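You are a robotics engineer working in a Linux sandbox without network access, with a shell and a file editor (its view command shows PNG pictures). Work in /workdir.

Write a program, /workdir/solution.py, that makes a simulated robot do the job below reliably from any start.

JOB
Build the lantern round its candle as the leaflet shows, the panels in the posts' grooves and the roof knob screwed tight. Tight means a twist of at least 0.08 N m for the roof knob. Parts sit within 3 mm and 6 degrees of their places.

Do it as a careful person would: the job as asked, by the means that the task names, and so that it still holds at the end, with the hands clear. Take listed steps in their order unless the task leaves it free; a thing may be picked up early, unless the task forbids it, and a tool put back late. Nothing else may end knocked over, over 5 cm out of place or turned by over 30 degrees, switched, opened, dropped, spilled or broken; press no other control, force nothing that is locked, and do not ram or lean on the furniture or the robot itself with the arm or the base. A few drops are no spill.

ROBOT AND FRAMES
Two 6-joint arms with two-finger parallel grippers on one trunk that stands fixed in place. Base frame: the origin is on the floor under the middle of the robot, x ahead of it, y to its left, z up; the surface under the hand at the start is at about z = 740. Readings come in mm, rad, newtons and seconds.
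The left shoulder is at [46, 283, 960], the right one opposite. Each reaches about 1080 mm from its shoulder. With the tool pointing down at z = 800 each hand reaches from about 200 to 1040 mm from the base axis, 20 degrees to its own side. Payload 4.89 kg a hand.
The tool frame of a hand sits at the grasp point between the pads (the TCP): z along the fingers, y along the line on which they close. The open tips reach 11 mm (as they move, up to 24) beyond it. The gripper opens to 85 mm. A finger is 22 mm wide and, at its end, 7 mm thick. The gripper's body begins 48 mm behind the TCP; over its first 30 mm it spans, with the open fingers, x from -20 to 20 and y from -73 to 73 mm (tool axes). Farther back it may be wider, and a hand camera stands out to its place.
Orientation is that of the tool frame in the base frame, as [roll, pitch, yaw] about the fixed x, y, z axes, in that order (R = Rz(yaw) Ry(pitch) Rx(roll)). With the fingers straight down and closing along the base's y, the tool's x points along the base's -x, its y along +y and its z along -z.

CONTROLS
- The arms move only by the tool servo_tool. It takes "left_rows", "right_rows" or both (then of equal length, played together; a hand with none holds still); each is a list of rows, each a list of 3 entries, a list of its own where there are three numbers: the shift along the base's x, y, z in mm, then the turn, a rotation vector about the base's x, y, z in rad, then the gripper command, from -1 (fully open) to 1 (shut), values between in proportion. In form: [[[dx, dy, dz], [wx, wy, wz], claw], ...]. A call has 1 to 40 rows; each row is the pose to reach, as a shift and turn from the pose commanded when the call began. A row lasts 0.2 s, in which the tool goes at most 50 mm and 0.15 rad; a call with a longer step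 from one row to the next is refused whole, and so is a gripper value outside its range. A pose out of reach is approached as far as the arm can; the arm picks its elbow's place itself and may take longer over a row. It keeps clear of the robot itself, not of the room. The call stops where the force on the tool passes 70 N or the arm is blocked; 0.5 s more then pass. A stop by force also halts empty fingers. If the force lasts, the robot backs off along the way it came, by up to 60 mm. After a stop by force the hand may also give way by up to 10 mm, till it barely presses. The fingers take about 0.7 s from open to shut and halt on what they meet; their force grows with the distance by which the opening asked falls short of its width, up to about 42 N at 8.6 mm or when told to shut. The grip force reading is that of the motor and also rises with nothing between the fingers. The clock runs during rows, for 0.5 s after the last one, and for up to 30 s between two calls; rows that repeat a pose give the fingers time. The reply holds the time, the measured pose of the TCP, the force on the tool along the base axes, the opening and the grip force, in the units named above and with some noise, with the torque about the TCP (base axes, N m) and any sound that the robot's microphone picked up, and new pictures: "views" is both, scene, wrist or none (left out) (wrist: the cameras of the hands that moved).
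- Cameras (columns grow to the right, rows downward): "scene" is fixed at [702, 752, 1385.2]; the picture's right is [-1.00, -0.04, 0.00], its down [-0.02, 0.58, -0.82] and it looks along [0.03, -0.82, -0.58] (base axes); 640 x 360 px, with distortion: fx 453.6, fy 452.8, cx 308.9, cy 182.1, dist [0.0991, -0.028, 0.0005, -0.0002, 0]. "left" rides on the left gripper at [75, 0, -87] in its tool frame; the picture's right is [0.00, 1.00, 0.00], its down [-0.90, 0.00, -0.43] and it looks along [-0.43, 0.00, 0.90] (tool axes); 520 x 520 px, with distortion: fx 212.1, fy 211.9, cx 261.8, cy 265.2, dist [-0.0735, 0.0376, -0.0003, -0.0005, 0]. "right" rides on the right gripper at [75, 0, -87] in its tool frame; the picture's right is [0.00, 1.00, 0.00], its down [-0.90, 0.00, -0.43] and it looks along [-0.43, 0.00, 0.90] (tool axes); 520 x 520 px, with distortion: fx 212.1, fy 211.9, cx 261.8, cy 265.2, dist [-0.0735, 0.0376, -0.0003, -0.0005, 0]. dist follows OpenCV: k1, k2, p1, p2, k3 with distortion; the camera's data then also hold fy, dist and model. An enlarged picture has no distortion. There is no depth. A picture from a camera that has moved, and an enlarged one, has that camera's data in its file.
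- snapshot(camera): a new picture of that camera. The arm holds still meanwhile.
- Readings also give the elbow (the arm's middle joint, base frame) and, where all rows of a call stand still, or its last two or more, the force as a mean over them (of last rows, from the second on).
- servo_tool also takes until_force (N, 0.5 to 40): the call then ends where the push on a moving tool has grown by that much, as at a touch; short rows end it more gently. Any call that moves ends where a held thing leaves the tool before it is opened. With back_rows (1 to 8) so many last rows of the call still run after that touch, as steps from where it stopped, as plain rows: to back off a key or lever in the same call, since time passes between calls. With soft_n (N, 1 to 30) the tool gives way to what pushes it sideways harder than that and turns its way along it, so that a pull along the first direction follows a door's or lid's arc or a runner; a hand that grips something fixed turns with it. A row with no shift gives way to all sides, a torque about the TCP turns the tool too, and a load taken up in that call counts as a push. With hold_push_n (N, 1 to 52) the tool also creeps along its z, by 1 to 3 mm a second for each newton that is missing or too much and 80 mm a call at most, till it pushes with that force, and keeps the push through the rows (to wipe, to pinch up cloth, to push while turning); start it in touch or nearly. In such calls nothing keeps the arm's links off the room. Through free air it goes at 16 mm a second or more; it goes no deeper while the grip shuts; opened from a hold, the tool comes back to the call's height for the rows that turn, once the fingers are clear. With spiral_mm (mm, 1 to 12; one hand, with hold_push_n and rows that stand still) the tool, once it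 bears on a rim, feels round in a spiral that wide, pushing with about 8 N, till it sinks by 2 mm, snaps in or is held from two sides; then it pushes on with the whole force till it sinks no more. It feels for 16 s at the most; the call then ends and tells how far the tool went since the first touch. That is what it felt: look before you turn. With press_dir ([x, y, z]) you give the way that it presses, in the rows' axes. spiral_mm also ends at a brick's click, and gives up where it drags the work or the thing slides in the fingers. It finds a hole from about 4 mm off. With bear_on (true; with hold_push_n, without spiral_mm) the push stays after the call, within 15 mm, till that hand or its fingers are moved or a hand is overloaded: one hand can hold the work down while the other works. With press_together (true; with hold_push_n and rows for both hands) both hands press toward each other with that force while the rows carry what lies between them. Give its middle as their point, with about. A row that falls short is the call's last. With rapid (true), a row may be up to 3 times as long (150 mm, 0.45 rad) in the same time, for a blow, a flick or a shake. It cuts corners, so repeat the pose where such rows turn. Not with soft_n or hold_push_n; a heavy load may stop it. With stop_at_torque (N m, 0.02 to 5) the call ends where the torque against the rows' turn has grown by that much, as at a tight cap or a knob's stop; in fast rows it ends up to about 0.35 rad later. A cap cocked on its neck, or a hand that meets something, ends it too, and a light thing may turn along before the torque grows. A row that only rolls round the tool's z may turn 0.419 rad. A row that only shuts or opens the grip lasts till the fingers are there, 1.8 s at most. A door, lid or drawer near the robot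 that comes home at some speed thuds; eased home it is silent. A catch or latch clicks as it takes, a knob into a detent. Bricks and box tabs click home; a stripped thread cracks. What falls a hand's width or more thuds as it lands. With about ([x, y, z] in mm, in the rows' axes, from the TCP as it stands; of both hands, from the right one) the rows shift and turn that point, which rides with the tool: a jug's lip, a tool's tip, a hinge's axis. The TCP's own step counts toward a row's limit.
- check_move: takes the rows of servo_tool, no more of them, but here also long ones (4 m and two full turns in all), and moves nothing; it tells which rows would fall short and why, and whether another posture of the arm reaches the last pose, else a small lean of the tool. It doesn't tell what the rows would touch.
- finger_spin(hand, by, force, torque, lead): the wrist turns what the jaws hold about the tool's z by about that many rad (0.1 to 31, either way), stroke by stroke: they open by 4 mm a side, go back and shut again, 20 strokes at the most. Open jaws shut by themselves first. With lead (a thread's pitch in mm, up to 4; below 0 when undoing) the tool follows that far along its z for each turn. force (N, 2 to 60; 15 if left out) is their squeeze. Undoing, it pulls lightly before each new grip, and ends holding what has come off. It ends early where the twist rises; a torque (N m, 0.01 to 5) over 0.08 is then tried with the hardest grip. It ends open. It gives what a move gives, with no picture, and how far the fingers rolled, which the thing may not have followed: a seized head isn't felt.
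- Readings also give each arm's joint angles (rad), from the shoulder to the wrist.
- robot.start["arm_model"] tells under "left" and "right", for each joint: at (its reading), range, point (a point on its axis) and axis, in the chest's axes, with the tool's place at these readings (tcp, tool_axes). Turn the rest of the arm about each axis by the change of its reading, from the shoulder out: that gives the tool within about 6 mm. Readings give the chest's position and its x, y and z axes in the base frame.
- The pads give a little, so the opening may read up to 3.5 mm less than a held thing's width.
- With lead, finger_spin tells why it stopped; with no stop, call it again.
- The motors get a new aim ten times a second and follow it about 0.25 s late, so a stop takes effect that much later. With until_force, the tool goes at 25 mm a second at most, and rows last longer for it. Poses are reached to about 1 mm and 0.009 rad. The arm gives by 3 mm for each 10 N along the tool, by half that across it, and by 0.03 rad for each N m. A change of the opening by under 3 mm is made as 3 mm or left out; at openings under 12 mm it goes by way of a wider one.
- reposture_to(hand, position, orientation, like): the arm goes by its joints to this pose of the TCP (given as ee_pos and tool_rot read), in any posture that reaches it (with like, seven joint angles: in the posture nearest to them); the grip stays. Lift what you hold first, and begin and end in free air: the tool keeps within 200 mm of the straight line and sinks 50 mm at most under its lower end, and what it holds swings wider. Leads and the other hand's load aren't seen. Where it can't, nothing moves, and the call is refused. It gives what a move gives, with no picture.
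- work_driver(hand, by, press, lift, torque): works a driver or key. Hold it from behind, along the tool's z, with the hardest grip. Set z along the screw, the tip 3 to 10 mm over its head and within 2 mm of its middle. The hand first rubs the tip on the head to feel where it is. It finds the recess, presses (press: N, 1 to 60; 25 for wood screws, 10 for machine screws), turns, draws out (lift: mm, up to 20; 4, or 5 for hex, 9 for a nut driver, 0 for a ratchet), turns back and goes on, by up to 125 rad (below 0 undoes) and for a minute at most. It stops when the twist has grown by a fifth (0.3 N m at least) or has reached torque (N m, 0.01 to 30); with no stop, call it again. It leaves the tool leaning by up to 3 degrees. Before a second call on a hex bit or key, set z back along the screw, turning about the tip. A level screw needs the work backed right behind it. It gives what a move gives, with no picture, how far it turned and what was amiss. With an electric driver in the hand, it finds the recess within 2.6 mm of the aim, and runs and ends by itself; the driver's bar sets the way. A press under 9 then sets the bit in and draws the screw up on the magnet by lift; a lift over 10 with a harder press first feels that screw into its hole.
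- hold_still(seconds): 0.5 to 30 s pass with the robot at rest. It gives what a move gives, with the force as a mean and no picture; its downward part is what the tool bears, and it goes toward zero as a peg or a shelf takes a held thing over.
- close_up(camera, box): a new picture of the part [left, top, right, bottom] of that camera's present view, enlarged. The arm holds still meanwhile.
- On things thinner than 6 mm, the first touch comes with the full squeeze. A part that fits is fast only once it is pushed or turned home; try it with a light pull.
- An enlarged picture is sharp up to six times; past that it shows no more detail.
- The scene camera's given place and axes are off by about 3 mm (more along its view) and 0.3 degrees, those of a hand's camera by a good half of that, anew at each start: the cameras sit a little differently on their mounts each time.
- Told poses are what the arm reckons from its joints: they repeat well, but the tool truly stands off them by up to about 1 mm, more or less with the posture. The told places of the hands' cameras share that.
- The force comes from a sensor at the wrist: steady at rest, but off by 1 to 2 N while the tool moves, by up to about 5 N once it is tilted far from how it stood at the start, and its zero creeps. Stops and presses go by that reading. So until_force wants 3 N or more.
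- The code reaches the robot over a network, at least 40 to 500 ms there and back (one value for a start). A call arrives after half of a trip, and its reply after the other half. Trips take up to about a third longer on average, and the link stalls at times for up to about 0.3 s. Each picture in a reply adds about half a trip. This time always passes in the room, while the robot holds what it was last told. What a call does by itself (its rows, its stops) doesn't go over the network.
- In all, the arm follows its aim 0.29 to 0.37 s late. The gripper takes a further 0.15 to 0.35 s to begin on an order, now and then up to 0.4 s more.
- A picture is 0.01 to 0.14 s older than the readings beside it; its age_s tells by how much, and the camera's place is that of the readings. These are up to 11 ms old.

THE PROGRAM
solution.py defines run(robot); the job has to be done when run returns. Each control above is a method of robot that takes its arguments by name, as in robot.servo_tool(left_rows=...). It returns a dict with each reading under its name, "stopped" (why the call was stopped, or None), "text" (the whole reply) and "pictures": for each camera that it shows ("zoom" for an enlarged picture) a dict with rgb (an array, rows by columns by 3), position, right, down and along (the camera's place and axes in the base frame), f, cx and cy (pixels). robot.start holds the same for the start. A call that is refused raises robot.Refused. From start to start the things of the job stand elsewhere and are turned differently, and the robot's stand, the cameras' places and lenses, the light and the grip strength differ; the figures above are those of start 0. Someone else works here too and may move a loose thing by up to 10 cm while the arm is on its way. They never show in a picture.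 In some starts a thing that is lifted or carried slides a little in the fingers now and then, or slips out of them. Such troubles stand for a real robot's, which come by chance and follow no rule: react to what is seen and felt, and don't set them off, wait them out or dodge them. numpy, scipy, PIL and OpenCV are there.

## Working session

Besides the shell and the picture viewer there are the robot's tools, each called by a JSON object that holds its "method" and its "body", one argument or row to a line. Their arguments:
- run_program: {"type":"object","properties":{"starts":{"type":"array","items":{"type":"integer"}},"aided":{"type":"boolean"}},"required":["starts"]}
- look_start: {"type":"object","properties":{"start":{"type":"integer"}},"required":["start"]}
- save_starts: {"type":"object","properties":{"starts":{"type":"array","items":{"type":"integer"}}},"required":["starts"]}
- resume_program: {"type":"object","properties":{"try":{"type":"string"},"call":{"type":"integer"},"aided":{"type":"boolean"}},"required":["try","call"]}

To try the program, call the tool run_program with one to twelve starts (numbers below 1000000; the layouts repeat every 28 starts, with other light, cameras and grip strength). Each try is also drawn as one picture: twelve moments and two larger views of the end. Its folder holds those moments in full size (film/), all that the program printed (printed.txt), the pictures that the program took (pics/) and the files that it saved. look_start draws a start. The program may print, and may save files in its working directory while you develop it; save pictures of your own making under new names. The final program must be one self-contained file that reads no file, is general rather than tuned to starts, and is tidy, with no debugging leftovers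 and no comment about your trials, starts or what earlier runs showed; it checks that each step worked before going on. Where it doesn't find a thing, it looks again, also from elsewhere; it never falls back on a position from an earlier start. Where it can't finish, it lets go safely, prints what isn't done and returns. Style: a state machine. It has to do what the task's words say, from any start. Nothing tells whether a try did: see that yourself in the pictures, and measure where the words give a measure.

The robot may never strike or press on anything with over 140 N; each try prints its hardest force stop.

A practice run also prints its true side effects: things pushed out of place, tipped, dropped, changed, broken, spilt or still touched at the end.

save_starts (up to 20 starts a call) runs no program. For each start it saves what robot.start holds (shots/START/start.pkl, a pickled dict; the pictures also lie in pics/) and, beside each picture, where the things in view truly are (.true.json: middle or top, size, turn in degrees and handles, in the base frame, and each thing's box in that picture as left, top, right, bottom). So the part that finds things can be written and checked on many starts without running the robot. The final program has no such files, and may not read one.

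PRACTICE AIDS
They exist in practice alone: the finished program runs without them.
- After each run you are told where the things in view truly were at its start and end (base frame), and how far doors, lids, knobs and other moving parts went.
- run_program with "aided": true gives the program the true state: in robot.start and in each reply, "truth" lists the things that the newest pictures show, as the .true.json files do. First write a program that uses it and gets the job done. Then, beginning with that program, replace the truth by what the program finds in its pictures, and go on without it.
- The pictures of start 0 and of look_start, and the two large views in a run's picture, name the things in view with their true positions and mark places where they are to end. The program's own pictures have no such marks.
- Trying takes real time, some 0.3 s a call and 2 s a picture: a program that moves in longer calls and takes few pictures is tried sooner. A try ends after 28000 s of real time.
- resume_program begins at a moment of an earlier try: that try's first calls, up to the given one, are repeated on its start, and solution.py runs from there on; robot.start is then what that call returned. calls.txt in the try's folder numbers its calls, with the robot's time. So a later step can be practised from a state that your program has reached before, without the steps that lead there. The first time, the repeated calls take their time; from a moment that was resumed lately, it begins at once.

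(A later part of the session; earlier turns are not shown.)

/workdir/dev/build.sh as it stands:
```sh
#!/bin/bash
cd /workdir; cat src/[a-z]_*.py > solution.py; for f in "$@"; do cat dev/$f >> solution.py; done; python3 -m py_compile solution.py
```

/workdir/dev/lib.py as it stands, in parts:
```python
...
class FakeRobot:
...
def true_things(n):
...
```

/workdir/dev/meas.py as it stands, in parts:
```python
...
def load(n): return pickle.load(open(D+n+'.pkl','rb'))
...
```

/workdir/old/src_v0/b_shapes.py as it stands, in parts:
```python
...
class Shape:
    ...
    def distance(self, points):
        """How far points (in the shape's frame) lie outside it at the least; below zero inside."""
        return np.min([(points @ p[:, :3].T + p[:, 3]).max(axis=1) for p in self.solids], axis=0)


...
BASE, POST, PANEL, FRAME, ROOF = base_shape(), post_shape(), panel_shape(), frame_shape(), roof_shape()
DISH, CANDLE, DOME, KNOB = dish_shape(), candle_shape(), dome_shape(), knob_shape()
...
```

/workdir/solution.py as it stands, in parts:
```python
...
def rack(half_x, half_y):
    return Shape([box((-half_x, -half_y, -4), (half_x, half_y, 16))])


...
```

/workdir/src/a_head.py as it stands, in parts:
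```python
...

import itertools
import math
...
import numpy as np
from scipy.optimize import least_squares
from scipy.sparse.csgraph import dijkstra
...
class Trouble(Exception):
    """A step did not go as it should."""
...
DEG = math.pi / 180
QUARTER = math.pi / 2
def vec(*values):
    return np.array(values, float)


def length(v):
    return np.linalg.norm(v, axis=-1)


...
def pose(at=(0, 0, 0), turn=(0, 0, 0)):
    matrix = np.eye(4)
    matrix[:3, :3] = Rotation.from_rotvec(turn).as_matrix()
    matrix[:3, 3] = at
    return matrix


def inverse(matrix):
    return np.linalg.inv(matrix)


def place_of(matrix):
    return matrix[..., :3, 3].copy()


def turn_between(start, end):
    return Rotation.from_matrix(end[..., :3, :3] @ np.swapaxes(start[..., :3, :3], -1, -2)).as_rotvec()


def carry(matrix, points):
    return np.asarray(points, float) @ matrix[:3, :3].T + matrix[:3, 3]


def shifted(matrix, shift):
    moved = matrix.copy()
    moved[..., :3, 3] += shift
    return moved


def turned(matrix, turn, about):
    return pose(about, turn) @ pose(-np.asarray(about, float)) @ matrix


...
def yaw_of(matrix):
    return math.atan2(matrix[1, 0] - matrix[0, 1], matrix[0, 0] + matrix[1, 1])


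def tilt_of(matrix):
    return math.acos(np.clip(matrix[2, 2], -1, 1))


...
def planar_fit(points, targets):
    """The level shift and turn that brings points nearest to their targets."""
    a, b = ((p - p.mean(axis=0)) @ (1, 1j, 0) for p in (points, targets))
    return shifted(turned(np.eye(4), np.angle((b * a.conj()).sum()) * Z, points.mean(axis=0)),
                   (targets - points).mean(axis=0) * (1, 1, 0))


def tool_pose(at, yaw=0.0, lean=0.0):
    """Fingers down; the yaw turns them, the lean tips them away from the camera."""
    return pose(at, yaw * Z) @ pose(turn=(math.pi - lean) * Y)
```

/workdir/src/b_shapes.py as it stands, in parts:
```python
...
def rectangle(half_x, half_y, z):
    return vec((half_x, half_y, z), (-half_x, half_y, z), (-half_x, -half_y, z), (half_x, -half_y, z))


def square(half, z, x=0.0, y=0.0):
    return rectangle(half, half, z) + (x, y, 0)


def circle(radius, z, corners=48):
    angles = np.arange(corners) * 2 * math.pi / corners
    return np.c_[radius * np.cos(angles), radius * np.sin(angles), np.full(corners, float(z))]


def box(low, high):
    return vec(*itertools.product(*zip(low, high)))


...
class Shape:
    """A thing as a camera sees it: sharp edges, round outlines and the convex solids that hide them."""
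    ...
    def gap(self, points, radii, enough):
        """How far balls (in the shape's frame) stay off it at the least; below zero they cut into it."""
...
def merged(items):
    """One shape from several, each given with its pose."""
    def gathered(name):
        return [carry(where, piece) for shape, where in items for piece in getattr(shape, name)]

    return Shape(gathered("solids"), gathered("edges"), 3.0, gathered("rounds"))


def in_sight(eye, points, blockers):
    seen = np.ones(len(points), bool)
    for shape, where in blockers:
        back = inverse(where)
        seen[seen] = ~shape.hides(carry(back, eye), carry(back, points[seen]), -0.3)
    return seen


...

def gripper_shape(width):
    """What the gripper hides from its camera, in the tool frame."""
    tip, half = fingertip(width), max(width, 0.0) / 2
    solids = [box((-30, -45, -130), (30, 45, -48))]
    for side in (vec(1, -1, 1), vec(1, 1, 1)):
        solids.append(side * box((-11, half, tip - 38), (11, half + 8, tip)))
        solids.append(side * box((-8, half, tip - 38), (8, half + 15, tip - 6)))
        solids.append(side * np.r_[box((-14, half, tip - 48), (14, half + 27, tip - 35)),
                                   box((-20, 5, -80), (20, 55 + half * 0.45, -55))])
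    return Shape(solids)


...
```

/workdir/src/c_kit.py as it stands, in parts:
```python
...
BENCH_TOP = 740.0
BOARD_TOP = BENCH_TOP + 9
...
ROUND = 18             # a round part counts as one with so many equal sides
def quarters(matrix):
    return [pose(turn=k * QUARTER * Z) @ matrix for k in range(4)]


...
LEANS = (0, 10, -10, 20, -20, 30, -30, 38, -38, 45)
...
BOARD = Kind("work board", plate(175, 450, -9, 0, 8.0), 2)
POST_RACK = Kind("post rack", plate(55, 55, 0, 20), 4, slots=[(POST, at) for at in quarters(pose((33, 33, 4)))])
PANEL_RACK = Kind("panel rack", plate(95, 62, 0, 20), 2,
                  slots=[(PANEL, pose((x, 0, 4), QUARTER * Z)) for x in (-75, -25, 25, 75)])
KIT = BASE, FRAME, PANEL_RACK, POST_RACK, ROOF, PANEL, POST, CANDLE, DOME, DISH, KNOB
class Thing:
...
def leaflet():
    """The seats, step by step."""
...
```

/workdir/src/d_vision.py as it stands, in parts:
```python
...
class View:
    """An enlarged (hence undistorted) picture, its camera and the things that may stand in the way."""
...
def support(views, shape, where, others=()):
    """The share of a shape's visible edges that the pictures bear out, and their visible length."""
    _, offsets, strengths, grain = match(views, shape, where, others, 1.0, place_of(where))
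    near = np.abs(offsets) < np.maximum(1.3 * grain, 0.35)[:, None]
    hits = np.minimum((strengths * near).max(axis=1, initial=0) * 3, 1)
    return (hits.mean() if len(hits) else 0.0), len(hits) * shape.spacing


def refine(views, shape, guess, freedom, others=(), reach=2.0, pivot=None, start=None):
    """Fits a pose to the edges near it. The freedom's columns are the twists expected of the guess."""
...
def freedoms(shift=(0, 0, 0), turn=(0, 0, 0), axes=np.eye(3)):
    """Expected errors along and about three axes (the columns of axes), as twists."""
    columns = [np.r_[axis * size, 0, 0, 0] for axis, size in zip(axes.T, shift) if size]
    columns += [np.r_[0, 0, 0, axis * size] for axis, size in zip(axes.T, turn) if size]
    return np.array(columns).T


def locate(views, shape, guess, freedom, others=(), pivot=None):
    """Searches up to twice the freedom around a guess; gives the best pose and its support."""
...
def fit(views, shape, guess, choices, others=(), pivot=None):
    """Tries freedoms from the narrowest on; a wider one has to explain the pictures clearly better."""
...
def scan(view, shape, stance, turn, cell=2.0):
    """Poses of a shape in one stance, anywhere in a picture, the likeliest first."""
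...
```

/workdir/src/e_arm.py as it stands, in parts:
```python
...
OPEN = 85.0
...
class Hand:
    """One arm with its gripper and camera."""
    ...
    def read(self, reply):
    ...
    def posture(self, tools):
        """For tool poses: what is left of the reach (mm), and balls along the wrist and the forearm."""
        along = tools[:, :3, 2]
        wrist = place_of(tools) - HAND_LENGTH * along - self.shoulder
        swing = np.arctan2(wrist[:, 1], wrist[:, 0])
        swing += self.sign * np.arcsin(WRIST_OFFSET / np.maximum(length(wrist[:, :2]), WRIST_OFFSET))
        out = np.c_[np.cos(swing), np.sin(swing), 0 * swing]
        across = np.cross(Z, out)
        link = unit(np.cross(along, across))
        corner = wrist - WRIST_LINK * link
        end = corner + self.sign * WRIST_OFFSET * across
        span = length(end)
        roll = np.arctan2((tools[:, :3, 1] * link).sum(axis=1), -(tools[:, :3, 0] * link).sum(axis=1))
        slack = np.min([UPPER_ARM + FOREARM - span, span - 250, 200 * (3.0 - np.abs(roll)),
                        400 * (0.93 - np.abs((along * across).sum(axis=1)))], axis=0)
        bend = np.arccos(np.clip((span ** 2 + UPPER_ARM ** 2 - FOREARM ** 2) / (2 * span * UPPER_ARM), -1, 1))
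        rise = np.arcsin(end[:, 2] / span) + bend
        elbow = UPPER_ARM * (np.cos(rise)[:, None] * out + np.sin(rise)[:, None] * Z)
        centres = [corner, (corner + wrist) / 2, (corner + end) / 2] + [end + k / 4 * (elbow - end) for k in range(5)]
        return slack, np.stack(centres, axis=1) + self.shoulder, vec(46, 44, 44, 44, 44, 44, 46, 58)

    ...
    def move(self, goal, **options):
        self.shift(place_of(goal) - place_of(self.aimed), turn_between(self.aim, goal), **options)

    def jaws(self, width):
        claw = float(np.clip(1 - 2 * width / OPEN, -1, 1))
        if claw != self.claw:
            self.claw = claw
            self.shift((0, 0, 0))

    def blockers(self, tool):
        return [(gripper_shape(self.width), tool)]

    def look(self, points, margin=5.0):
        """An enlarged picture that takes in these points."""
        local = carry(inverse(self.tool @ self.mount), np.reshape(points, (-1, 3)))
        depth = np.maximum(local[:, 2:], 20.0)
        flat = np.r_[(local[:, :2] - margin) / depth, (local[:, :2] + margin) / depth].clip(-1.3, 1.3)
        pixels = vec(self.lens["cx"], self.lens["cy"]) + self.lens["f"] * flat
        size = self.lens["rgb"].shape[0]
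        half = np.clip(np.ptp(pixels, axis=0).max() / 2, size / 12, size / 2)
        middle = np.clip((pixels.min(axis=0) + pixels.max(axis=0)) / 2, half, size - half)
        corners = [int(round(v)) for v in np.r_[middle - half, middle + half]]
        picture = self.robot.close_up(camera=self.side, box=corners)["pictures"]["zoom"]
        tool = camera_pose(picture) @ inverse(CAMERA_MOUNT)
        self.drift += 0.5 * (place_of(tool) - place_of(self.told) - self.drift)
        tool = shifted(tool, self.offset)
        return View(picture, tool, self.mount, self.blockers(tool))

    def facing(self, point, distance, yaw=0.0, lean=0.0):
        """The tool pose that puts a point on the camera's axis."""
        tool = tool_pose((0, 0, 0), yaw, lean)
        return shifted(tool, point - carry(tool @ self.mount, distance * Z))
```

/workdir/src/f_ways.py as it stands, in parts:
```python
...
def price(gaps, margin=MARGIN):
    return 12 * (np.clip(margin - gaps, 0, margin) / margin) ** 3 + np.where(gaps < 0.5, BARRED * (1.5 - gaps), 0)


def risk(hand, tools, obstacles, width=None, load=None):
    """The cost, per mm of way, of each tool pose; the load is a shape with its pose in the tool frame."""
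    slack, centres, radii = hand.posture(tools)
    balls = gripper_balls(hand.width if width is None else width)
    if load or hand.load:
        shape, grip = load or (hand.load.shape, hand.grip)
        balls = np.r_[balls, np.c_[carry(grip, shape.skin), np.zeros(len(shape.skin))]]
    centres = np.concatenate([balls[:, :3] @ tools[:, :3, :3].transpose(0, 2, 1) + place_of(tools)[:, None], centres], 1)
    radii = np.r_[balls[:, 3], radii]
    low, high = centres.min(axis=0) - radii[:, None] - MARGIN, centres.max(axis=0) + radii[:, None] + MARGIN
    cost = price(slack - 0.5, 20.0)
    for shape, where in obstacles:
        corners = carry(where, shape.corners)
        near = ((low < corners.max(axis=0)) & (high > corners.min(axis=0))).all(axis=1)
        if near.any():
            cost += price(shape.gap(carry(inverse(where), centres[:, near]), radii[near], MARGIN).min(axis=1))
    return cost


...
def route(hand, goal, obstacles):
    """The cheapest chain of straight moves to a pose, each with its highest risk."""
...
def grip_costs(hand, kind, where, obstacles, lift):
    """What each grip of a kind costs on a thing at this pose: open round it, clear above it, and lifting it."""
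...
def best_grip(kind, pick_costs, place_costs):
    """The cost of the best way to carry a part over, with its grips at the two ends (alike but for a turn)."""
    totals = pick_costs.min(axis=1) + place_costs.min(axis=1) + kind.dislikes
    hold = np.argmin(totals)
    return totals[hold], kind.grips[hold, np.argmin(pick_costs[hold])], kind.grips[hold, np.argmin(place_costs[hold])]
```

```bash
cd /workdir; cat > src/g_bench.py <<'E'


# ---------------------------------------------------------------------------------------------
# The bench: what stands where, and the hands' moves and looks among it
# ---------------------------------------------------------------------------------------------

SURE = 0.5             # the share of its edges from which a thing counts as seen
IDLE_HAND = Shape([box((-110, -90, -330), (125, 90, 25))])
TABLE = Shape([box((-1000, -1000, -100), (1000, 1000, 0))])

# Kept out of, as seen from the board's middle: the leaflet's stand behind it and the wall to its right.
LEAFLET_FOOT = vec((235, -350, -9), (195, -220, -9), (195, 260, -9))
SURROUNDINGS = [Shape([np.r_[LEAFLET_FOOT, LEAFLET_FOOT + (156, 0, 220), LEAFLET_FOOT + (300, 0, 0)]]),
                Shape([box((-900, -800, -100), (900, -615, 900))])]


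def resting(kind, where, spread, height=0.0):
    """The freedoms of a thing at rest; a small round one may also lean over the board's edge."""
    yaw = 0.0 if kind.sides == ROUND else min(0.05, spread / length(kind.shape.high[:2]))
    sway = 0.04 if tilt_of(where) > 3 * DEG else 0.008 if kind in (POST, PANEL) else 0.0
    choices = [freedoms((spread, spread, max(height, 25 * sway * (sway > 0.01))), (sway, sway, yaw))]
    if kind.sides == ROUND and spread > 2:
        choices.append(freedoms((spread, spread, 4), (0.15, 0.15, 0)))
    return choices


class Bench:
    def __init__(self, robot):
        self.hands = [Hand(robot, "left"), Hand(robot, "right")]
        self.things, self.lost = [], []
        self.room = [(TABLE, pose(BENCH_TOP * Z))]
        self.board = None
        self.steps = leaflet()
        self.seats = [seat for step in self.steps for seat in step]

    @property
    def base(self):
        return self.seats[0].thing

    @property
    def built(self):
        return [seat.thing for seat in self.seats if seat.thing]

    def shapes(self, *without):
        return [(thing.shape, thing.where) for thing in self.things if thing not in without]

    def obstacles(self, hand):
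        return self.room + self.shapes(hand.load) + [(IDLE_HAND, other.tool) for other in self.hands if other is not hand]

    def marks(self, seat):
        return np.vstack([carry(bearer.thing.where @ inverse(bearer.where), points) for bearer, points in seat.marks])

    def goal(self, seat):
        """Where a part belongs, given how the things that bear it truly stand."""
        planned = carry(self.base.where, np.vstack([points for _, points in seat.marks]))
        return planar_fit(planned, self.marks(seat)) @ self.base.where @ seat.where

    # Moving

    def travel(self, hand, goal):
        if distance(hand.aimed, goal) > 1.0:
            for stopover, highest in route(hand, goal, self.obstacles(hand)):
                hand.move(stopover, step=40.0 if highest < 2 else 20.0)
                if hand.stopped or distance(hand.tool, stopover) > 10:
                    raise Trouble(f"the {hand.side} hand was held up on its way")

    def take_up(self, hand):
        """Makes this the working hand."""
        for other in self.hands:
            if other is not hand:
                self.travel(other, other.home)
        if self.base and not hand.calibrated:
            self.calibrate(hand)

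    def face(self, hand, points, liked, floor=BENCH_TOP, subjects=()):
        """Takes the hand, above a given height, to a pose near the liked one that shows the points well."""
        centre = points.mean(axis=0)
        shifts = vec((0, 0, 0), (60, 0, 0), (-60, 0, 0), (0, 70, 0), (0, -70, 0), (0, 0, 50), (0, 0, 110), (0, 0, -40))
        tools = np.array([shifted(turned(turned(liked, lean * DEG * liked[:3, 1], centre), yaw * DEG * Z, centre), shift)
                          for yaw in (0, 25, -25, 55, -55, 90, -90) for lean in (0, 12, -12, -25) for shift in shifts])
        risks = risk(hand, tools, self.obstacles(hand) + [(TABLE, pose((floor - MARGIN / 2) * Z))])
        costs = 30 * risks + distance(liked, tools)
        others, best = self.shapes(hand.load, *subjects), (30 * BARRED, None)
        for tool, cost in zip(tools[np.argsort(costs)], np.sort(costs)):
            if cost < best[0]:
                cost += 500 * (1 - hand.sees(tool, points, others).mean())
                best = min(best, (cost, tool), key=lambda choice: choice[0])
        if best[1] is None:
            raise Trouble(f"the {hand.side} hand finds no place to look from")
        self.travel(hand, best[1])

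    # Measuring

    def measure(self, view, thing, spread):
        """Fits a resting thing anew; tells whether the picture bears it out."""
        choices = resting(thing.kind, thing.where, spread)
        where, share = fit([view], thing.shape, thing.where, choices, self.shapes(thing))
        if share > SURE:
            thing.where = where
        return share > SURE

    def measure_lantern(self, view, spread, pivot=None):
        """The same for all that is built so far, as one body."""
        body = merged([(thing.shape, inverse(self.base.where) @ thing.where) for thing in self.built])
        where, share = locate([view], body, self.base.where, freedoms((spread, spread, 0), (0, 0, spread / 150)),
                              self.shapes(*self.built), pivot)
        if share > 0.7 * SURE:
            self.move_lantern(where)
        return share > 0.7 * SURE

    def move_lantern(self, where):
        motion = where @ inverse(self.base.where)
        for thing in self.built:
            thing.where = motion @ thing.where

    def measure_load(self, hand, view, settled=True):
        """Finds how the load sits in the fingers, as it was or after a slide."""
        axes, sway = view.tool[:3, :3], 0.0 if settled else 0.008
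        choices = [freedoms((0.6, 0.6, 0.2), (sway, sway, sway)), freedoms((4, 0.5, 5), (0.01, 0.1, 0.02), axes)]
        where, share = fit([view], hand.load.shape, view.tool @ hand.grip, choices, self.shapes(hand.load),
                           carry(view.tool, 12 * Z))
        if share < 0.7 * SURE:
            raise Trouble(f"the {hand.load.kind.name} cannot be made out in the fingers")
        hand.grip = inverse(view.tool) @ where
        hand.load.where = hand.tool @ hand.grip

    def calibrate(self, hand):
        """Works out, from four views of the base, how the camera sits on its gripper."""
        top = self.base.where @ pose(30 * Z)
        outline = carry(top, square(82, 0))
        sightings = []
        for yaw, lean in (0, -15), (0, 15), (-90 * hand.sign, 0), (80 * hand.sign, -30):
            self.face(hand, outline, hand.facing(place_of(top), 300, yaw * DEG, lean * DEG), BOARD_TOP + 160, self.built)
            view, others = hand.look(self.base.corners, 10), self.shapes(self.base)
            where, share = locate([view], BASE.shape, self.base.where, freedoms((3.5, 3.5, 2), (0, 0, 0.02)), others)
            if share < SURE:
                raise Trouble("the base is not where it was seen")
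            where = refine([view], BASE.shape, where, freedoms((3, 3, 3), (0.003, 0.003, 0.02)), others)
            sightings.append((view.camera, inverse(view.camera) @ where @ pose(30 * Z)))

        def misfit(values):
            mount, base = pose(values[:3], values[3:6]), pose(place_of(top) + values[6:9], values[9] * Z)
            errors = [values[:3] / 1.8, values[3:6] / 0.003]
            for camera, sighting in sightings:
                seen = camera @ mount @ sighting
                errors += [place_of(seen - base) / (0.25, 0.25, 0.45), turn_between(base, seen) / (0.004, 0.004, 0.001)]
            return np.concatenate(errors)

        values = least_squares(misfit, np.r_[np.zeros(9), yaw_of(top)]).x
        hand.mount, hand.offset, hand.calibrated = hand.mount @ pose(values[:3], values[3:6]), -values[8] * Z, True
        self.move_lantern(pose(place_of(self.base.where) + values[6:9] * (1, 1, 0), values[9] * Z))

    # Searching

    def vacant(self, where):
        at = carry(where, [5 * Z])
        near = self.board is None or (np.abs(carry(inverse(self.board), at)[0, :2]) < (260, 570)).all()
        return near and all(shape.gap(carry(inverse(place), at), 0.0, 10)[0] > 3
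                            for shape, place in self.room[1:] + self.shapes(*self.lost) if shape is not BOARD.shape)

    def confirm(self, hand, kind, guess):
        """Fits a close-up of a guessed pose; gives the pose and its support."""
        view, others = hand.look(carry(guess, kind.shape.corners), 12), self.shapes(*self.lost)
        choices = resting(kind, guess, 3.0, 0.0 if hand.calibrated else 2.0)
        guesses = [guess @ turn for turn in quarters(pose())] if kind is POST else [guess]
        where, share = max((fit([view], kind.shape, guess, choices, others) for guess in guesses), key=lambda f: f[1])
        return where, share * (view.sees(carry(where, kind.shape.skin), others).mean() > 0.25)

    def find(self, hand, view, kind):
        """The best-borne-out pose of a thing of this kind that the picture shows, or None."""
        others, fits = self.shapes(*self.lost), []
        guesses = scan(view, kind.shape, pose(BOARD_TOP * Z), 0.0 if kind.sides == ROUND else QUARTER * (1 + (kind.sides == 2)))
        for guess in itertools.islice((guess for _, guess in guesses if self.vacant(guess)), 5):
            fits.append(fit([view], kind.shape, guess, resting(kind, guess, 3.0, 0.0 if hand.calibrated else 2.0), others))
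        best = None, SURE
        for guess, share in sorted(fits, key=lambda f: -f[1])[:2]:
            if share > 0.8 * SURE and best[1] < 0.75:
                best = max(best, self.confirm(hand, kind, pose(place_of(guess) * (1, 1, 0) + BOARD_TOP * Z, yaw_of(guess) * Z)
                                              if kind.sides != ROUND else guess), key=lambda f: f[1])
        return best[0]

    def wanted(self, kind):
        return kind.count - sum(thing.kind is kind and thing not in self.lost for thing in self.things)

    def note(self, kind, where):
        """Enters a thing that was found; a lost one of its kind is taken to be it."""
        thing = next((thing for thing in self.lost if thing.kind is kind), None)
        if thing is None:
            self.things.append(Thing(kind, where))
            return
        self.lost.remove(thing)
        if thing is self.base:
            self.move_lantern(min(where @ kind.turns, key=lambda turn: distance(turn, thing.where)))
        else:
            thing.where = where

    def search(self, hand, view):
        """Looks through a wide picture for all that is wanted: first in the racks, then anywhere."""
        for kind in KIT:
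            slots = [rack.where @ at for rack in self.things for inmate, at in rack.kind.slots if inmate is kind]
            for slot in sorted(slots, key=lambda at: distance(view.tool, shifted(view.tool, place_of(at - view.camera)))):
                taken = any(length(place_of(thing.where - slot)) < 10 and not thing.kind.slots
                            for thing in self.things if thing not in self.lost)
                if self.wanted(kind) and not taken and view.sees(carry(slot, kind.shape.skin)).mean() > 0.6:
                    where, share = self.confirm(hand, kind, slot)
                    if share > 0.8 * SURE:
                        self.note(kind, where)
            while self.wanted(kind) and (where := self.find(hand, view, kind)) is not None:
                self.note(kind, where)

    def find_board(self):
        """Finds the base, and the board that it stands on, from high over the bench."""
        for y in -200, 200, -420, 0:
            hand = self.hands[y <= 0]
            self.take_up(hand)
            self.travel(hand, tool_pose((800, y, 1085)))
            view = hand.look(box((560, y - 500, BOARD_TOP), (1030, y + 500, BOARD_TOP)))
            base = self.find(hand, view, BASE)
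            if base is not None:
                guesses = [guess for _, guess in scan(view, BOARD.shape, pose(BOARD_TOP * Z), 20 * DEG)
                           if (np.abs(place_of(guess - base)) < (100, 300, 10)).all()]
                fits = [locate([view], BOARD.shape, guess, freedoms((3, 3, 0), (0, 0, 0.01)), [(BASE.shape, base)])
                        for guess in guesses[:4]]
                board, share = max(fits, key=lambda f: f[1], default=(None, 0.0))
                if share > SURE:
                    self.board, self.seats[0].thing = board, Thing(BASE, shifted(base, (BOARD_TOP - base[2, 3]) * Z))
                    self.things += [Thing(BOARD, board), self.base]
                    self.room += [(shape, board) for shape in SURROUNDINGS]
                    return self.take_up(hand)
        raise Trouble("the base is nowhere to be seen")

    def survey(self):
        """Looks the board over, from ever new places, until everything is found."""
        stations = (-10, 235, 0, 0), (80, 330, 60, 0), (-120, 300, -50, 0), (60, 110, -60, 10), (-120, 110, 40, -10)
        for number, (x, y, yaw, lean) in enumerate(stations):
            for hand in self.hands:
                if not any(self.wanted(kind) for kind in KIT):
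                    return
                self.take_up(hand)
                middle = carry(self.board, (x, y * hand.sign, 0))
                area = middle + rectangle(*((215, 245) if number == 0 else (180, 180)), 0)
                liked = tool_pose(middle + (25, 0, 336)) if number == 0 else \
                    shifted(hand.facing(middle, 380, yaw * hand.sign * DEG, (lean - 15) * DEG), 0 * Z)
                self.face(hand, middle[None], liked, BOARD_TOP + 200, self.things)
                self.search(hand, hand.look(area))
        missing = [kind.name for kind in KIT if self.wanted(kind)]
        if missing:
            raise Trouble("not found: " + ", ".join(missing))
E
python3 - <<'E'
p='/workdir/src/e_arm.py'; s=open(p).read()
s=s.replace('''    def blockers(self, tool):
        return [(gripper_shape(self.width), tool)]
''','''    def feel(self, drop, step, force=4.0):
        """Goes down until something is touched; tells whether it was."""
        self.shift(-drop * Z, step=step, until_force=force)
        return bool(self.stopped)

    def settle(self, goal, point):
        """Brings the load to a pose, minding above all this point of it."""
        turn = turn_between(self.load.where, goal)
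        if length(turn) > 0.45 * DEG:
            self.shift(place_of(goal @ inverse(self.grip) - self.aimed), turn, 10.0)
        shift = carry(goal, point) - carry(self.load.where, point) - place_of(self.aimed - self.tool)
        if length(shift) > 0.15:
            self.shift(shift, step=10.0)

    def sees(self, tool, points, others):
        """Which points the camera would have in sight with the tool at this pose."""
        local = carry(inverse(tool @ self.mount), points)
        own = [(gripper_shape(round(self.width)), tool)] + ([(self.load.shape, tool @ self.grip)] if self.load else [])
        return (np.abs(local[:, :2]).max(axis=1) < 1.1 * local[:, 2]) & in_sight(place_of(tool @ self.mount), points, own + others)
''')
s=s.replace("View(picture, tool, self.mount, self.blockers(tool))","View(picture, tool, self.mount, [(gripper_shape(round(self.width)), tool)])")
open(p,'w').write(s)
p='/workdir/src/b_shapes.py'; s=open(p).read()
s=s.replace("def gripper_shape(width):","@functools.lru_cache\ndef gripper_shape(width):")
open(p,'w').write(s)
p='/workdir/src/a_head.py'; s=open(p).read()
s=s.replace("import itertools","import functools\nimport itertools").replace("import least_squares","import least_squares, linear_sum_assignment")
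open(p,'w').write(s)
E
cat > src/h_build.py <<'E'


# ---------------------------------------------------------------------------------------------
# The state machine: each state does one step, checks it and gives the next state.
# ---------------------------------------------------------------------------------------------

HOVER = 3.0            # how high over its hole a part is lined up
PECKS = np.r_[np.zeros((2, 3)), circle(0.5, 0, 4), circle(1.0, 0, 8)[[1, 5, 3, 7, 0, 4, 2, 6]], circle(1.6, 0, 8)]
CANT = 4 * DEG         # a panel goes into its grooves corner by corner
TIGHT = 0.13           # N m


class Builder:
    def __init__(self, robot):
        self.robot, self.bench = robot, Bench(robot)
        self.hand = self.seat = self.part = self.grip = None
        self.troubles = 0

    def run(self):
        state = self.begin
        while state:
            try:
                state = state()
            except (Trouble, self.robot.Refused) as trouble:
                print(f"Trouble: {trouble}")
                self.troubles += 1
                state = self.recover if self.troubles < 4 else None

    def begin(self):
        for hand in self.bench.hands:
            hand.shift(max(hand.home[2, 3] - hand.tool[2, 3], 0) * Z)
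        self.bench.find_board()
        return self.survey

    def survey(self):
        self.bench.survey()
        return self.choose

    def choose(self):
        """Picks the next seat, and the part, the hand and the grip for it."""
        bench = self.bench
        seats = next(([seat for seat in step if not seat.thing] for step in bench.steps
                      if not all(seat.thing for seat in step)), None)
        if seats is None:
            return self.finish
        seats.sort(key=lambda seat: -bench.goal(seat)[0, 3])
        kind = seats[0].kind
        parts = [thing for thing in bench.things if thing.kind is kind and thing not in bench.built]
        plans = {}
        for hand in bench.hands:
            picks = [[grip_costs(hand, kind, part.where, bench.room + bench.shapes(*without), self.lift(part))
                      for without in ([part], parts)] for part in parts]
            for row, seat in enumerate(seats):
                places = grip_costs(hand, kind, bench.goal(seat), bench.room + bench.shapes(*(parts if row else ())),
                                    seat.depth + 15)
                for column, pick in enumerate(picks):
                    cost, *grips = best_grip(kind, pick[row > 0], places)
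                    plan = cost + 25 * (hand is not self.hand), hand, *grips
                    plans[row, column] = min(plans.get((row, column), plan), plan, key=lambda p: p[0])
        costs = np.array([[plans[row, column][0] for column in range(len(parts))] for row in range(len(seats))])
        costs[1:] = np.minimum(costs[1:], BARRED)
        column = linear_sum_assignment(costs)[1][0]
        cost, self.hand, pick_grip, self.grip = plans[0, column]
        if cost >= 6 * BARRED:
            raise Trouble(f"no grip takes the {kind.name} to its place")
        self.seat, self.part = seats[0], parts[column]
        self.part.where = self.part.where @ pick_grip @ inverse(self.grip)
        bench.take_up(self.hand)
        return self.view_seat

    def lift(self, part):
        """How far a part goes straight up before it is free."""
        return 28.0 if part.kind in (POST, PANEL) else 14.0

    def view_seat(self):
        """Measures what is to bear the part, while the hand is still empty."""
        bench, hand = self.bench, self.hand
        marks = bench.marks(self.seat) + 0.5 * Z
        tool = bench.goal(self.seat) @ self.grip
        bearers = [bearer.thing for bearer, _ in self.seat.marks]
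        hand.jaws(OPEN)
        bench.face(hand, marks, hand.aiming(tool, marks.mean(axis=0), 190 + 0.4 * np.ptp(marks, axis=0).max()), subjects=bearers)
        view = hand.look(marks, 45)
        if not (bench.measure_lantern(view, 3.0, marks.mean(axis=0)) and
                all(bench.measure(view, bearer, 1.0) for bearer in bearers if bearer is not bench.base)):
            raise Trouble("the lantern is not as it was left")
        return self.sight

    def sight(self):
        """Makes sure, from a safe height, that the part is still there."""
        bench, hand, part = self.bench, self.hand, self.part
        before, corners = part.where, part.corners
        liked = hand.aiming(part.where @ self.grip, carry(part.where, part.shape.high[2] * Z), 230)
        bench.face(hand, carry(part.where, part.shape.skin), liked, corners[:, 2].max() + 25, [part])
        if not bench.measure(hand.look(corners, 25), part, 4.0):
            bench.lost.append(part)
            return self.survey
        return self.pick if distance(before, part.where) < 8 else self.choose

    def pick(self):
        bench, hand, part = self.bench, self.hand, self.part
        kind = part.kind
        hand.jaws(kind.opening)
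        bench.travel(hand, shifted(part.where @ self.grip, kind.rise * Z))
        if not bench.measure(hand.look(part.corners, 10), part, 2.1):
            bench.lost.append(part)
            return self.survey
        tool = part.where @ self.grip
        hand.move(shifted(tool, kind.rise * Z), step=10.0)
        if hand.feel(kind.rise, 4.0, 8.0) and hand.tool[2, 3] > tool[2, 3] + 2:
            raise Trouble(f"the fingers meet something on their way round the {kind.name}")
        hand.jaws(0)
        if abs(hand.width - kind.width + 1) > 3.5:
            raise Trouble(f"the fingers have not closed on the {kind.name}")
        hand.load, hand.grip = part, inverse(hand.tool) @ part.where
        hand.shift(self.lift(part) * Z, step=5.0, until_force=15.0)
        if hand.stopped:
            raise Trouble(f"the {kind.name} does not come free")
        bench.measure_load(hand, hand.look(part.corners, 10), settled=False)
        return self.bring

    def bring(self):
        """Carries the part over its seat, and looks whether either has shifted."""
        bench, hand, seat = self.bench, self.hand, self.seat
        above = shifted(bench.goal(seat), (seat.depth + 15) * Z)
        bench.travel(hand, above @ inverse(hand.grip))
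        view = hand.look(np.r_[self.part.corners, bench.marks(seat)], 25)
        bench.measure_load(hand, view, settled=False)
        if not bench.measure_lantern(view, 2.0, bench.marks(seat).mean(axis=0)):
            raise Trouble("the lantern is not as it was left")
        return self.enter

    def entries(self):
        """The part's poses, as seen from its seat, where it meets a rim; each with the point that is to go in."""
        depth = self.seat.depth
        if self.part.kind is not PANEL:
            return [(pose(depth * Z), np.zeros(3))]
        far = -np.sign(carry(inverse(self.hand.grip), place_of(self.hand.mount))[0])
        corners = [side * 51.5 * X for side in (far, -far)]
        return [(pose(corner * 49.7 / 51.5 + depth * Z, far * CANT * Y) @ pose(-corner), corner) for corner in corners]

    def enter(self):
        """Lines the part up by sight and pecks with it until it goes in."""
        bench, hand, seat = self.bench, self.hand, self.seat
        for entry, point in self.entries():
            for offset in PECKS:
                hand.settle(shifted(bench.goal(seat) @ entry, HOVER * Z), point)
                self.look_at_seat()
                rim = shifted(bench.goal(seat) @ entry, offset)
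                hand.settle(shifted(rim, HOVER * Z), point)
                depth = min(4.0, seat.depth - 2)
                hand.feel(HOVER + depth, 1.5)
                if carry(self.part.where, point)[2] < carry(rim, point)[2] - 0.5 * depth:
                    break
            else:
                raise Trouble(f"the {seat.kind.name} does not go in")
        return self.lower

    def look_at_seat(self):
        bench, hand = self.bench, self.hand
        marks, corners = bench.marks(self.seat), self.part.corners
        view = hand.look(np.r_[marks, corners[corners[:, 2] < corners[:, 2].min() + 20]], 18)
        bench.measure_load(hand, view)
        bench.measure_lantern(view, 0.7, marks.mean(axis=0))

    def height(self):
        return (self.part.where - self.bench.goal(self.seat))[2, 3]

    def lower(self):
        """Lets the part down until its seat bears it."""
        hand, goal = self.hand, self.bench.goal(self.seat)
        if self.part.kind is PANEL:
            hand.settle(shifted(goal, (self.seat.depth - 9) * Z), np.zeros(3))
        for force in 5.0, 7.0, 9.0, 12.0:
            if self.height() < 10 or not hand.feel(self.height() - 5, 3.5, force):
                touched = hand.feel(self.height() + 3, 1.5, force)
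                if touched and abs(self.height()) < 1.6:
                    return self.tighten if self.part.kind is KNOB else self.release
            self.look_at_seat()
            hand.settle(shifted(self.bench.goal(self.seat), (self.height() + 1) * Z), np.zeros(3))
        raise Trouble(f"the {self.part.kind.name} does not come down on its seat")

    def tighten(self):
        hand = self.hand
        hand.load = None
        for _ in range(5):
            reply = self.robot.finger_spin(hand=hand.side, by=20, force=20, torque=TIGHT, lead=1.0)
            hand.read(reply)
            hand.aim, hand.claw = hand.told, 1 - 2 * hand.width / OPEN
            if hand.stopped:
                break
        return self.release

    def release(self):
        """Lets go, draws back and checks that the part has stayed in its place."""
        bench, hand, part = self.bench, self.hand, self.part
        goal = bench.goal(self.seat)
        hand.load = None
        hand.jaws(part.kind.opening)
        hand.shift(part.kind.rise * Z, step=8.0)
        part.where = goal
        if not bench.measure(hand.look(part.corners, 10), part, 1.5) or distance(part.where, goal) > 6:
            raise Trouble(f"the {part.kind.name} has not stayed in its place")
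        self.seat.thing = part
        return self.choose

    def recover(self):
        return None

    def finish(self):
        self.bench.travel(self.hand, self.hand.home)


def run(robot):
    Builder(robot).run()
E
python3 - <<'E'
p='/workdir/src/e_arm.py'; s=open(p).read()
a=s.index('    def facing(')
s=s[:a]+'''    def aiming(self, tool, point, distance):
        """A tool pose, shifted so that the camera has a point before it, just clear of the fingers."""
        return shifted(tool, point - carry(tool @ self.mount, distance * vec(0, -0.1, 1)))
'''
open(p,'w').write(s)
p='/workdir/src/g_bench.py'; s=open(p).read()
s=s.replace("hand.facing(place_of(top), 300, yaw * DEG, lean * DEG)","hand.aiming(tool_pose(Z, yaw * DEG, lean * DEG), place_of(top), 300)")
s=s.replace("shifted(hand.facing(middle, 380, yaw * hand.sign * DEG, (lean - 15) * DEG), 0 * Z)","hand.aiming(tool_pose(Z, yaw * hand.sign * DEG, (lean - 10) * DEG), middle, 380)")
open(p,'w').write(s)
E
dev/build.sh
```

```text
(no output)
```

```bash
cd /workdir/dev; cat > sim.py <<'E'
from lib import *
class Kin(FakeRobot):
    def __init__(s,n):
        super().__init__(n); s.r=dict(s.start); s.calls=0; s.pics=0; s.b=None
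    def servo_tool(s,until_force=None,**k):
        (key,rows),=k.items(); side=key[:-5]; s.calls+=1
        prev=np.zeros(6)
        for a,w,c in rows:
            cur=np.r_[a,w]; assert length((cur-prev)[:3])<=50 and length((cur-prev)[3:])<=.15; prev=cur
        a,w,c=rows[-1]; r=s.r; r['stopped']=None; a=vec(*a)
        h=[h for h in s.b.bench.hands if h.side==side][0]
        if until_force and h.load and a[2]<0 and s.b.height()+a[2]<0: a[2]=-s.b.height(); r['stopped']='touch'
        r[side+'_ee_pos']=r[side+'_ee_pos']+a
        r[side+'_tool_rot']=(Rotation.from_rotvec(w)*Rotation.from_euler('xyz',r[side+'_tool_rot'])).as_euler('xyz')
        r[side+'_grip_width']=s.b.part.kind.width if c==1 else (1-c)/2*85
        return dict(r)
    def finger_spin(s,**k): s.r['stopped']='tight'; s.r[k['hand']+'_grip_width']=36; return dict(s.r)
class V: pass
def look(self,*a,**k):
    self.robot.pics+=1; v=V(); v.tool=self.tool; v.camera=self.tool@self.mount; return v
Hand.look=look
Bench.measure=Bench.measure_lantern=lambda *a,**k:True
Bench.measure_load=lambda *a,**k:None
Bench.search=lambda self,hand,view: setattr(self,'things',self.things+[t for t in self.truth if t not in self.things and (t.where[1,3]>self.base.where[1,3]+60)==(hand.sign>0)])
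def calibrate(self,hand):
    top=self.base.where@pose(30*Z)
    for yaw,lean in (0,-15),(0,15),(-90*hand.sign,0),(80*hand.sign,-30):
        self.face(hand,carry(top,square(82,0)),hand.aiming(tool_pose(Z,yaw*DEG,lean*DEG),place_of(top),300),BOARD_TOP+160,self.built)
        if VERB: print('   cal',hand.side,tp(hand.tool))
    hand.calibrated=True
Bench.calibrate=calibrate
def tp(T):
    y=T[:3,1]; yaw=math.atan2(-y[0],y[1]); R=pose(turn=-yaw*Z)@T
    return f'{place_of(T).round().astype(int)} yaw {yaw/DEG:.0f} lean {math.atan2(R[0,2],-R[2,2])/DEG:.0f}'
VERB=os.environ.get('V')
_route=route
def route(hand,goal,obs):
    t=time.time(); r=_route(hand,goal,obs)
    if VERB=='2': print('      route',hand.side,[(tp(a),round(float(b),1)) for a,b in r],f'{time.time()-t:.1f}s')
    return r
def simulate(n):
    r=Kin(n); b=r.b=Builder(r); bench=b.bench; T=true_things(n)
    bench.truth=T+[Thing(POST_RACK,shifted(T[1].where,(110,195,0))),Thing(PANEL_RACK,shifted(T[1].where,(70,365,0)))]
    def fb():
        h=bench.hands[1]; bench.take_up(h); bench.travel(h,tool_pose((800,-200,1085)))
        bench.board=T[0].where; bench.seats[0].thing=T[1]; bench.things+=T[:2]; bench.room+=[(s,bench.board) for s in SURROUNDINGS]; bench.take_up(h)
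    bench.find_board=fb
    state=b.begin; t0=time.time(); out=[]
    while state:
        name=state.__name__
        try: state=state()
        except Trouble as e: print(n,'TROUBLE in',name,b.part and b.part.kind.name,e); break
        if name=='choose' and state==b.view_seat:
            h=b.hand; a=b.part.where@b.grip; g=bench.goal(b.seat)@b.grip
            rk=risk(h,np.array([a,g]),bench.room+bench.shapes(b.part),b.part.kind.opening); sl=h.posture(np.array([a,g]))[0]
            out.append(f'{b.part.kind.name[:4]}:{h.side[0]}{rk.max():.0f}/{sl.min():.0f}')
            if VERB: print(b.part.kind.name,h.side,tp(a),'->',tp(g),rk,sl)
        if VERB and name in('view_seat','sight','survey'): print('   ',name,tp((b.hand or bench.hands[1]).tool))
    print(n,f'{time.time()-t0:.0f}s calls {r.calls} pics {r.pics}',' '.join(out),flush=True)
for n in sys.argv[1:]: simulate(int(n))
E
V=1 python3 sim.py 0
```

```text
   cal right [818 -65 977] yaw -0 lean -3
   cal right [698 -65 962] yaw -0 lean 15
   cal right [775 -92 976] yaw 90 lean 0
   cal right [ 788 -139  963] yaw -80 lean -30
   cal left [758 -65 977] yaw -0 lean -3
   cal left [698 -65 962] yaw -0 lean 15
   cal left [775 -38 976] yaw -90 lean 0
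   cal left [788   9 963] yaw 80 lean -30
    survey [ 800 -300 1085] yaw -0 lean -0
dish right [ 869 -291  777] yaw -163 lean 10 -> [774 -65 802] yaw -0 lean 10 [3.14 5.38] [ 28.25 164.86]
    view_seat [758 -65 893] yaw -0 lean 10
    sight [ 893 -283  893] yaw -163 lean 10
candle right [ 885 -461  815] yaw -116 lean 10 -> [775 -67 843] yaw 80 lean 10 [0. 0.] [ 78.13 145.81]
    view_seat [772 -80 900] yaw 80 lean 10
    sight [ 895 -440  954] yaw -116 lean 10
post right [848  97 893] yaw -0 lean 20 -> [ 833 -119  901] yaw -90 lean 20 [0.69 0.  ] [37.39 42.85]
    view_seat [833 -95 877] yaw -90 lean 20
    sight [ 804   97 1015] yaw 0 lean 20
post left [850 163 893] yaw -0 lean 10 -> [833  -5 901] yaw -90 lean 10 [0. 0.] [119.26  45.2 ]
    view_seat [833   3 881] yaw -90 lean 10
    sight [ 826  163 1021] yaw 0 lean 10
post left [918 165 893] yaw -90 lean 10 -> [ 717 -121  901] yaw -90 lean 10 [0. 0.] [25.15 82.84]
    view_seat [ 717 -113  881] yaw -90 lean 10
    sight [ 858  189 1021] yaw -90 lean 10
post left [916  97 893] yaw -0 lean 10 -> [715  -7 901] yaw -0 lean 10 [0. 0.] [ 35.2  160.59]
    view_seat [707  -7 881] yaw -0 lean 10
    sight [ 892   97 1021] yaw 0 lean 10
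panel left [770 294 874] yaw 90 lean 30 -> [833 -59 900] yaw -90 lean 30 [0.38 0.09] [163.45  62.75]
    view_seat [ 833    4 1014] yaw -90 lean 30
    sight [770 232 979] yaw 90 lean 30
panel left [820 296 875] yaw 90 lean 20 -> [ 771 -123  901] yaw -0 lean 20 [0.38 0.  ] [125.55  80.34]
    view_seat [ 726 -123 1024] yaw -0 lean 20
    sight [820 252 990] yaw 90 lean 20
panel left [870 300 872] yaw 90 lean 0 -> [775  -7 898] yaw 180 lean 0 [0.38 0.  ] [92.84 47.14]
    view_seat [ 779   -7 1034] yaw 180 lean 0
0 TROUBLE in sight panel the left hand finds no way
0 4s calls 160 pics 61 dish:r5/28 cand:r0/78 post:r1/37 post:l0/45 post:l0/25 post:l0/35 pane:l0/63 pane:l0/80 pane:l0/47
```

```bash
cd /workdir; python3 - <<'E'
p='/workdir/src/e_arm.py'; s=open(p).read()
s=s.replace('''what is left of the reach (mm), and balls along the wrist and the forearm."""''','''what is left of the reach (mm), the wrist's roll, and balls along the arm."""''')
s=s.replace("200 * (3.0 - np.abs(roll))","200 * (2.9 - np.abs(roll))").replace("return slack, np.stack","return slack, roll, np.stack")
open(p,'w').write(s)
p='/workdir/src/f_ways.py'; s=open(p).read()
s=s.replace("slack, centres, radii = hand.posture(tools)","slack, roll, centres, radii = hand.posture(tools)")
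s=s.replace("cost = price(slack - 0.5, 20.0)","cost = price(slack - 0.5, 20.0) + 2 * np.maximum(np.abs(roll) - 1.7, 0) ** 2 + 0.05 * roll ** 2")
open(p,'w').write(s)
E
cd dev; python3 sim.py $(seq 0 13) > /tmp/a.txt 2>&1 & python3 sim.py $(seq 14 27) > /tmp/b.txt 2>&1; wait; cat /tmp/a.txt /tmp/b.txt
```

```text
0 TROUBLE in pick roof the left hand has no room where it is to go
0 6s calls 218 pics 85 dish:r5/151 cand:r0/140 post:r1/37 post:l0/45 post:l0/25 post:l0/35 pane:l1/63 pane:l1/29 pane:l1/73 pane:l0/89 top :l8/109 roof:l0/33
1 TROUBLE in pick roof the left hand has no room where it is to go
1 6s calls 217 pics 85 dish:r6/80 cand:r0/98 post:r1/37 post:l0/45 post:l0/25 post:l0/35 pane:l1/63 pane:l1/29 pane:l1/73 pane:l0/89 top :l8/109 roof:l0/32
2 TROUBLE in pick roof the left hand has no room where it is to go
2 7s calls 218 pics 85 dish:r5/90 cand:r0/110 post:r1/37 post:l0/45 post:l0/25 post:l0/35 pane:l1/62 pane:l1/29 pane:l1/73 pane:l0/89 top :l8/109 roof:l0/32
3 TROUBLE in choose panel no grip takes the panel to its place
3 4s calls 180 pics 68 dish:r5/42 cand:r0/80 post:l1/28 post:l1/38 post:l0/23 post:l0/86 pane:l1/49 pane:l1/72 pane:l1/45
4 TROUBLE in pick roof the left hand has no room where it is to go
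4 6s calls 216 pics 85 dish:r5/116 cand:r0/118 post:r1/37 post:l0/45 post:l0/25 post:l0/35 pane:l1/63 pane:l1/29 pane:l1/73 pane:l0/89 top :l8/109 roof:l0/32
5 7s calls 264 pics 104 dish:r5/31 cand:r0/100 post:l1/38 post:l0/84 post:l0/43 post:l0/67 pane:l0/50 pane:l0/65 pane:l0/119 pane:l0/101 top :l8/156 roof:l0/76 dome:r7/71 knob:r10/23
6 8s calls 265 pics 104 dish:r5/67 cand:r0/101 post:l1/38 post:l0/84 post:l0/43 post:l0/67 pane:l0/50 pane:l0/65 pane:l0/119 pane:l0/101 top :l8/157 roof:l0/76 dome:r7/72 knob:r10/24
7 8s calls 268 pics 104 dish:r5/75 cand:r0/102 post:r1/34 post:r1/54 post:r0/20 post:r0/35 pane:r0/28 pane:r1/29 pane:l0/56 pane:l0/35 top :l8/52 roof:r0/166 dome:r7/160 knob:r10/106
8 TROUBLE in pick roof the left hand has no room where it is to go
8 6s calls 218 pics 85 dish:r6/80 cand:r0/97 post:r1/37 post:l0/45 post:l0/25 post:l0/35 pane:l1/63 pane:l1/29 pane:l1/73 pane:l0/89 top :l8/109 roof:l0/32
9 TROUBLE in pick roof the left hand has no room where it is to go
9 6s calls 217 pics 85 dish:r6/80 cand:r0/160 post:r1/37 post:l0/45 post:l0/25 post:l0/35 pane:l1/63 pane:l1/29 pane:l1/73 pane:l0/89 top :l8/109 roof:l0/32
10 7s calls 264 pics 104 dish:r5/54 cand:r0/101 post:l1/38 post:l0/84 post:l0/43 post:l0/67 pane:l0/50 pane:l0/65 pane:l0/119 pane:l0/143 top :l8/156 roof:l0/76 dome:r7/72 knob:r10/23
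11 7s calls 264 pics 104 dish:r5/113 cand:r0/100 post:l1/38 post:l0/84 post:l0/43 post:l0/67 pane:l0/50 pane:l0/65 pane:l0/119 pane:l0/101 top :l8/157 roof:l0/76 dome:r7/71 knob:r10/23
12 TROUBLE in pick roof the left hand has no room where it is to go
12 6s calls 217 pics 85 dish:r6/103 cand:r0/160 post:r1/37 post:l0/45 post:l0/25 post:l0/35 pane:l1/63 pane:l1/29 pane:l1/73 pane:l0/89 top :l8/109 roof:l0/32
13 6s calls 266 pics 104 dish:l5/150 cand:r0/100 post:l1/38 post:l0/83 post:l0/43 post:l0/66 pane:l0/50 pane:l0/65 pane:l0/119 pane:l0/143 top :l8/156 roof:l0/76 dome:r7/71 knob:r10/23
14 7s calls 264 pics 104 dish:r5/59 cand:r0/100 post:l1/38 post:l0/83 post:l0/43 post:l0/66 pane:l0/50 pane:l0/65 pane:l0/119 pane:l0/101 top :l8/156 roof:l0/76 dome:r7/71 knob:r10/23
15 TROUBLE in choose panel no grip takes the panel to its place
15 4s calls 180 pics 68 dish:r5/96 cand:r0/92 post:l1/28 post:l1/38 post:l0/23 post:l0/86 pane:l1/49 pane:l1/72 pane:l1/45
16 TROUBLE in pick roof the left hand has no room where it is to go
16 6s calls 217 pics 85 dish:r5/77 cand:r0/138 post:r1/38 post:l0/45 post:l0/25 post:l0/35 pane:l1/63 pane:l1/29 pane:l1/73 pane:l0/89 top :l8/109 roof:l0/33
17 7s calls 264 pics 104 dish:r5/36 cand:r0/85 post:l1/38 post:l0/84 post:l0/43 post:l0/67 pane:l0/50 pane:l0/65 pane:l0/119 pane:l0/101 top :l8/156 roof:l0/76 dome:r7/71 knob:r10/23
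18 TROUBLE in pick roof the left hand has no room where it is to go
18 7s calls 217 pics 85 dish:r6/80 cand:r0/131 post:r1/37 post:l0/45 post:l0/25 post:l0/35 pane:l1/63 pane:l1/29 pane:l1/73 pane:l0/89 top :l8/109 roof:l0/32
19 7s calls 264 pics 104 dish:r5/30 cand:r0/101 post:l1/38 post:l0/84 post:l0/43 post:l0/67 pane:l0/50 pane:l0/65 pane:l0/119 pane:l0/143 top :l8/157 roof:l0/76 dome:r7/72 knob:r10/24
20 TROUBLE in pick roof the left hand has no room where it is to go
20 6s calls 216 pics 85 dish:r5/79 cand:r0/160 post:r1/38 post:l0/45 post:l0/25 post:l0/35 pane:l1/63 pane:l1/29 pane:l1/73 pane:l0/89 top :l8/109 roof:l0/33
21 7s calls 268 pics 104 dish:r6/99 cand:r0/110 post:r1/34 post:r1/54 post:r0/20 post:r0/35 pane:r0/28 pane:r1/29 pane:l0/56 pane:l0/35 top :l8/52 roof:r0/166 dome:r7/160 knob:r10/106
22 8s calls 265 pics 104 dish:r5/115 cand:r0/124 post:l1/29 post:l0/52 post:l0/99 post:l0/84 pane:l1/40 pane:l1/76 pane:l0/97 pane:l0/117 top :l8/134 roof:l0/41 dome:r7/97 knob:r10/48
23 TROUBLE in pick roof the left hand has no room where it is to go
23 6s calls 218 pics 85 dish:r6/80 cand:r0/160 post:r1/37 post:l0/45 post:l0/25 post:l0/35 pane:l1/63 pane:l1/29 pane:l1/73 pane:l0/89 top :l8/109 roof:l0/32
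24 7s calls 268 pics 104 dish:r5/142 cand:r0/176 post:r1/34 post:r1/54 post:r0/20 post:r0/35 pane:r0/28 pane:r1/29 pane:l0/56 pane:l0/35 top :l8/52 roof:r0/166 dome:r7/118 knob:r10/106
25 7s calls 268 pics 104 dish:r5/17 cand:r0/201 post:r1/34 post:r1/54 post:r0/20 post:r0/35 pane:r0/28 pane:r1/29 pane:l0/56 pane:l0/35 top :l8/52 roof:r0/166 dome:r7/160 knob:r10/106
26 TROUBLE in pick roof the left hand has no room where it is to go
26 6s calls 218 pics 85 dish:r6/80 cand:r0/71 post:r1/37 post:l0/45 post:l0/25 post:l0/35 pane:l1/63 pane:l1/29 pane:l1/73 pane:l0/89 top :l8/109 roof:l0/33
27 TROUBLE in pick roof the left hand has no room where it is to go
27 6s calls 217 pics 85 dish:r6/80 cand:r0/67 post:r1/37 post:l0/45 post:l0/25 post:l0/35 pane:l1/63 pane:l1/29 pane:l1/73 pane:l0/89 top :l8/109 roof:l0/33
```

```bash
cd /workdir/dev; python3 - <<'E'
from lib import *
r=FakeRobot(3); h=Hand(r,'left'); T=true_things(3); P=[t for t in T if t.kind is PANEL][-1]; print(P.where[:3,3])
for cant in(0,1.5,2.5,3):
    w=turned(P.where,-cant*DEG*Y,place_of(P.where))
    s=np.min([h.posture(shifted((w@PANEL.grips).reshape(-1,4,4),u*Z))[0] for u in(0,32)],axis=0).reshape(3,10,2)
    print(cant,LEANS); print(s.max(axis=2).round())
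E
```

```text
[970. 350. 753.]
0 (0, 10, -10, 20, -20, 30, -30, 38, -38, 45)
[[-7. -5. -5. -3. -3. -3. -3. -3. -3. -5.]
 [-6. -4. -5. -4. -3. -5. -1. -6. -1. -9.]
 [-6. -5. -4. -3. -4. -1. -5. -1. -6. -2.]]
1.5 (0, 10, -10, 20, -20, 30, -30, 38, -38, 45)
[[ 3.  5.  5.  7.  7.  7.  7.  5.  5.  3.]
 [ 4.  6.  4.  6.  7.  4.  8.  2.  8. -0.]
 [ 4.  4.  6.  7.  6.  8.  4.  8.  2.  7.]]
2.5 (0, 10, -10, 20, -20, 30, -30, 38, -38, 45)
[[10. 12. 12. 13. 13. 13. 13. 11. 11.  9.]
 [11. 12. 11. 12. 13. 11. 14.  8. 14.  5.]
 [11. 11. 12. 13. 12. 14. 11. 14.  8. 12.]]
3 (0, 10, -10, 20, -20, 30, -30, 38, -38, 45)
[[13. 15. 15. 16. 16. 16. 16. 14. 14. 12.]
 [14. 15. 14. 15. 17. 14. 17. 11. 17.  8.]
 [14. 14. 15. 17. 15. 17. 14. 17. 11. 15.]]
```

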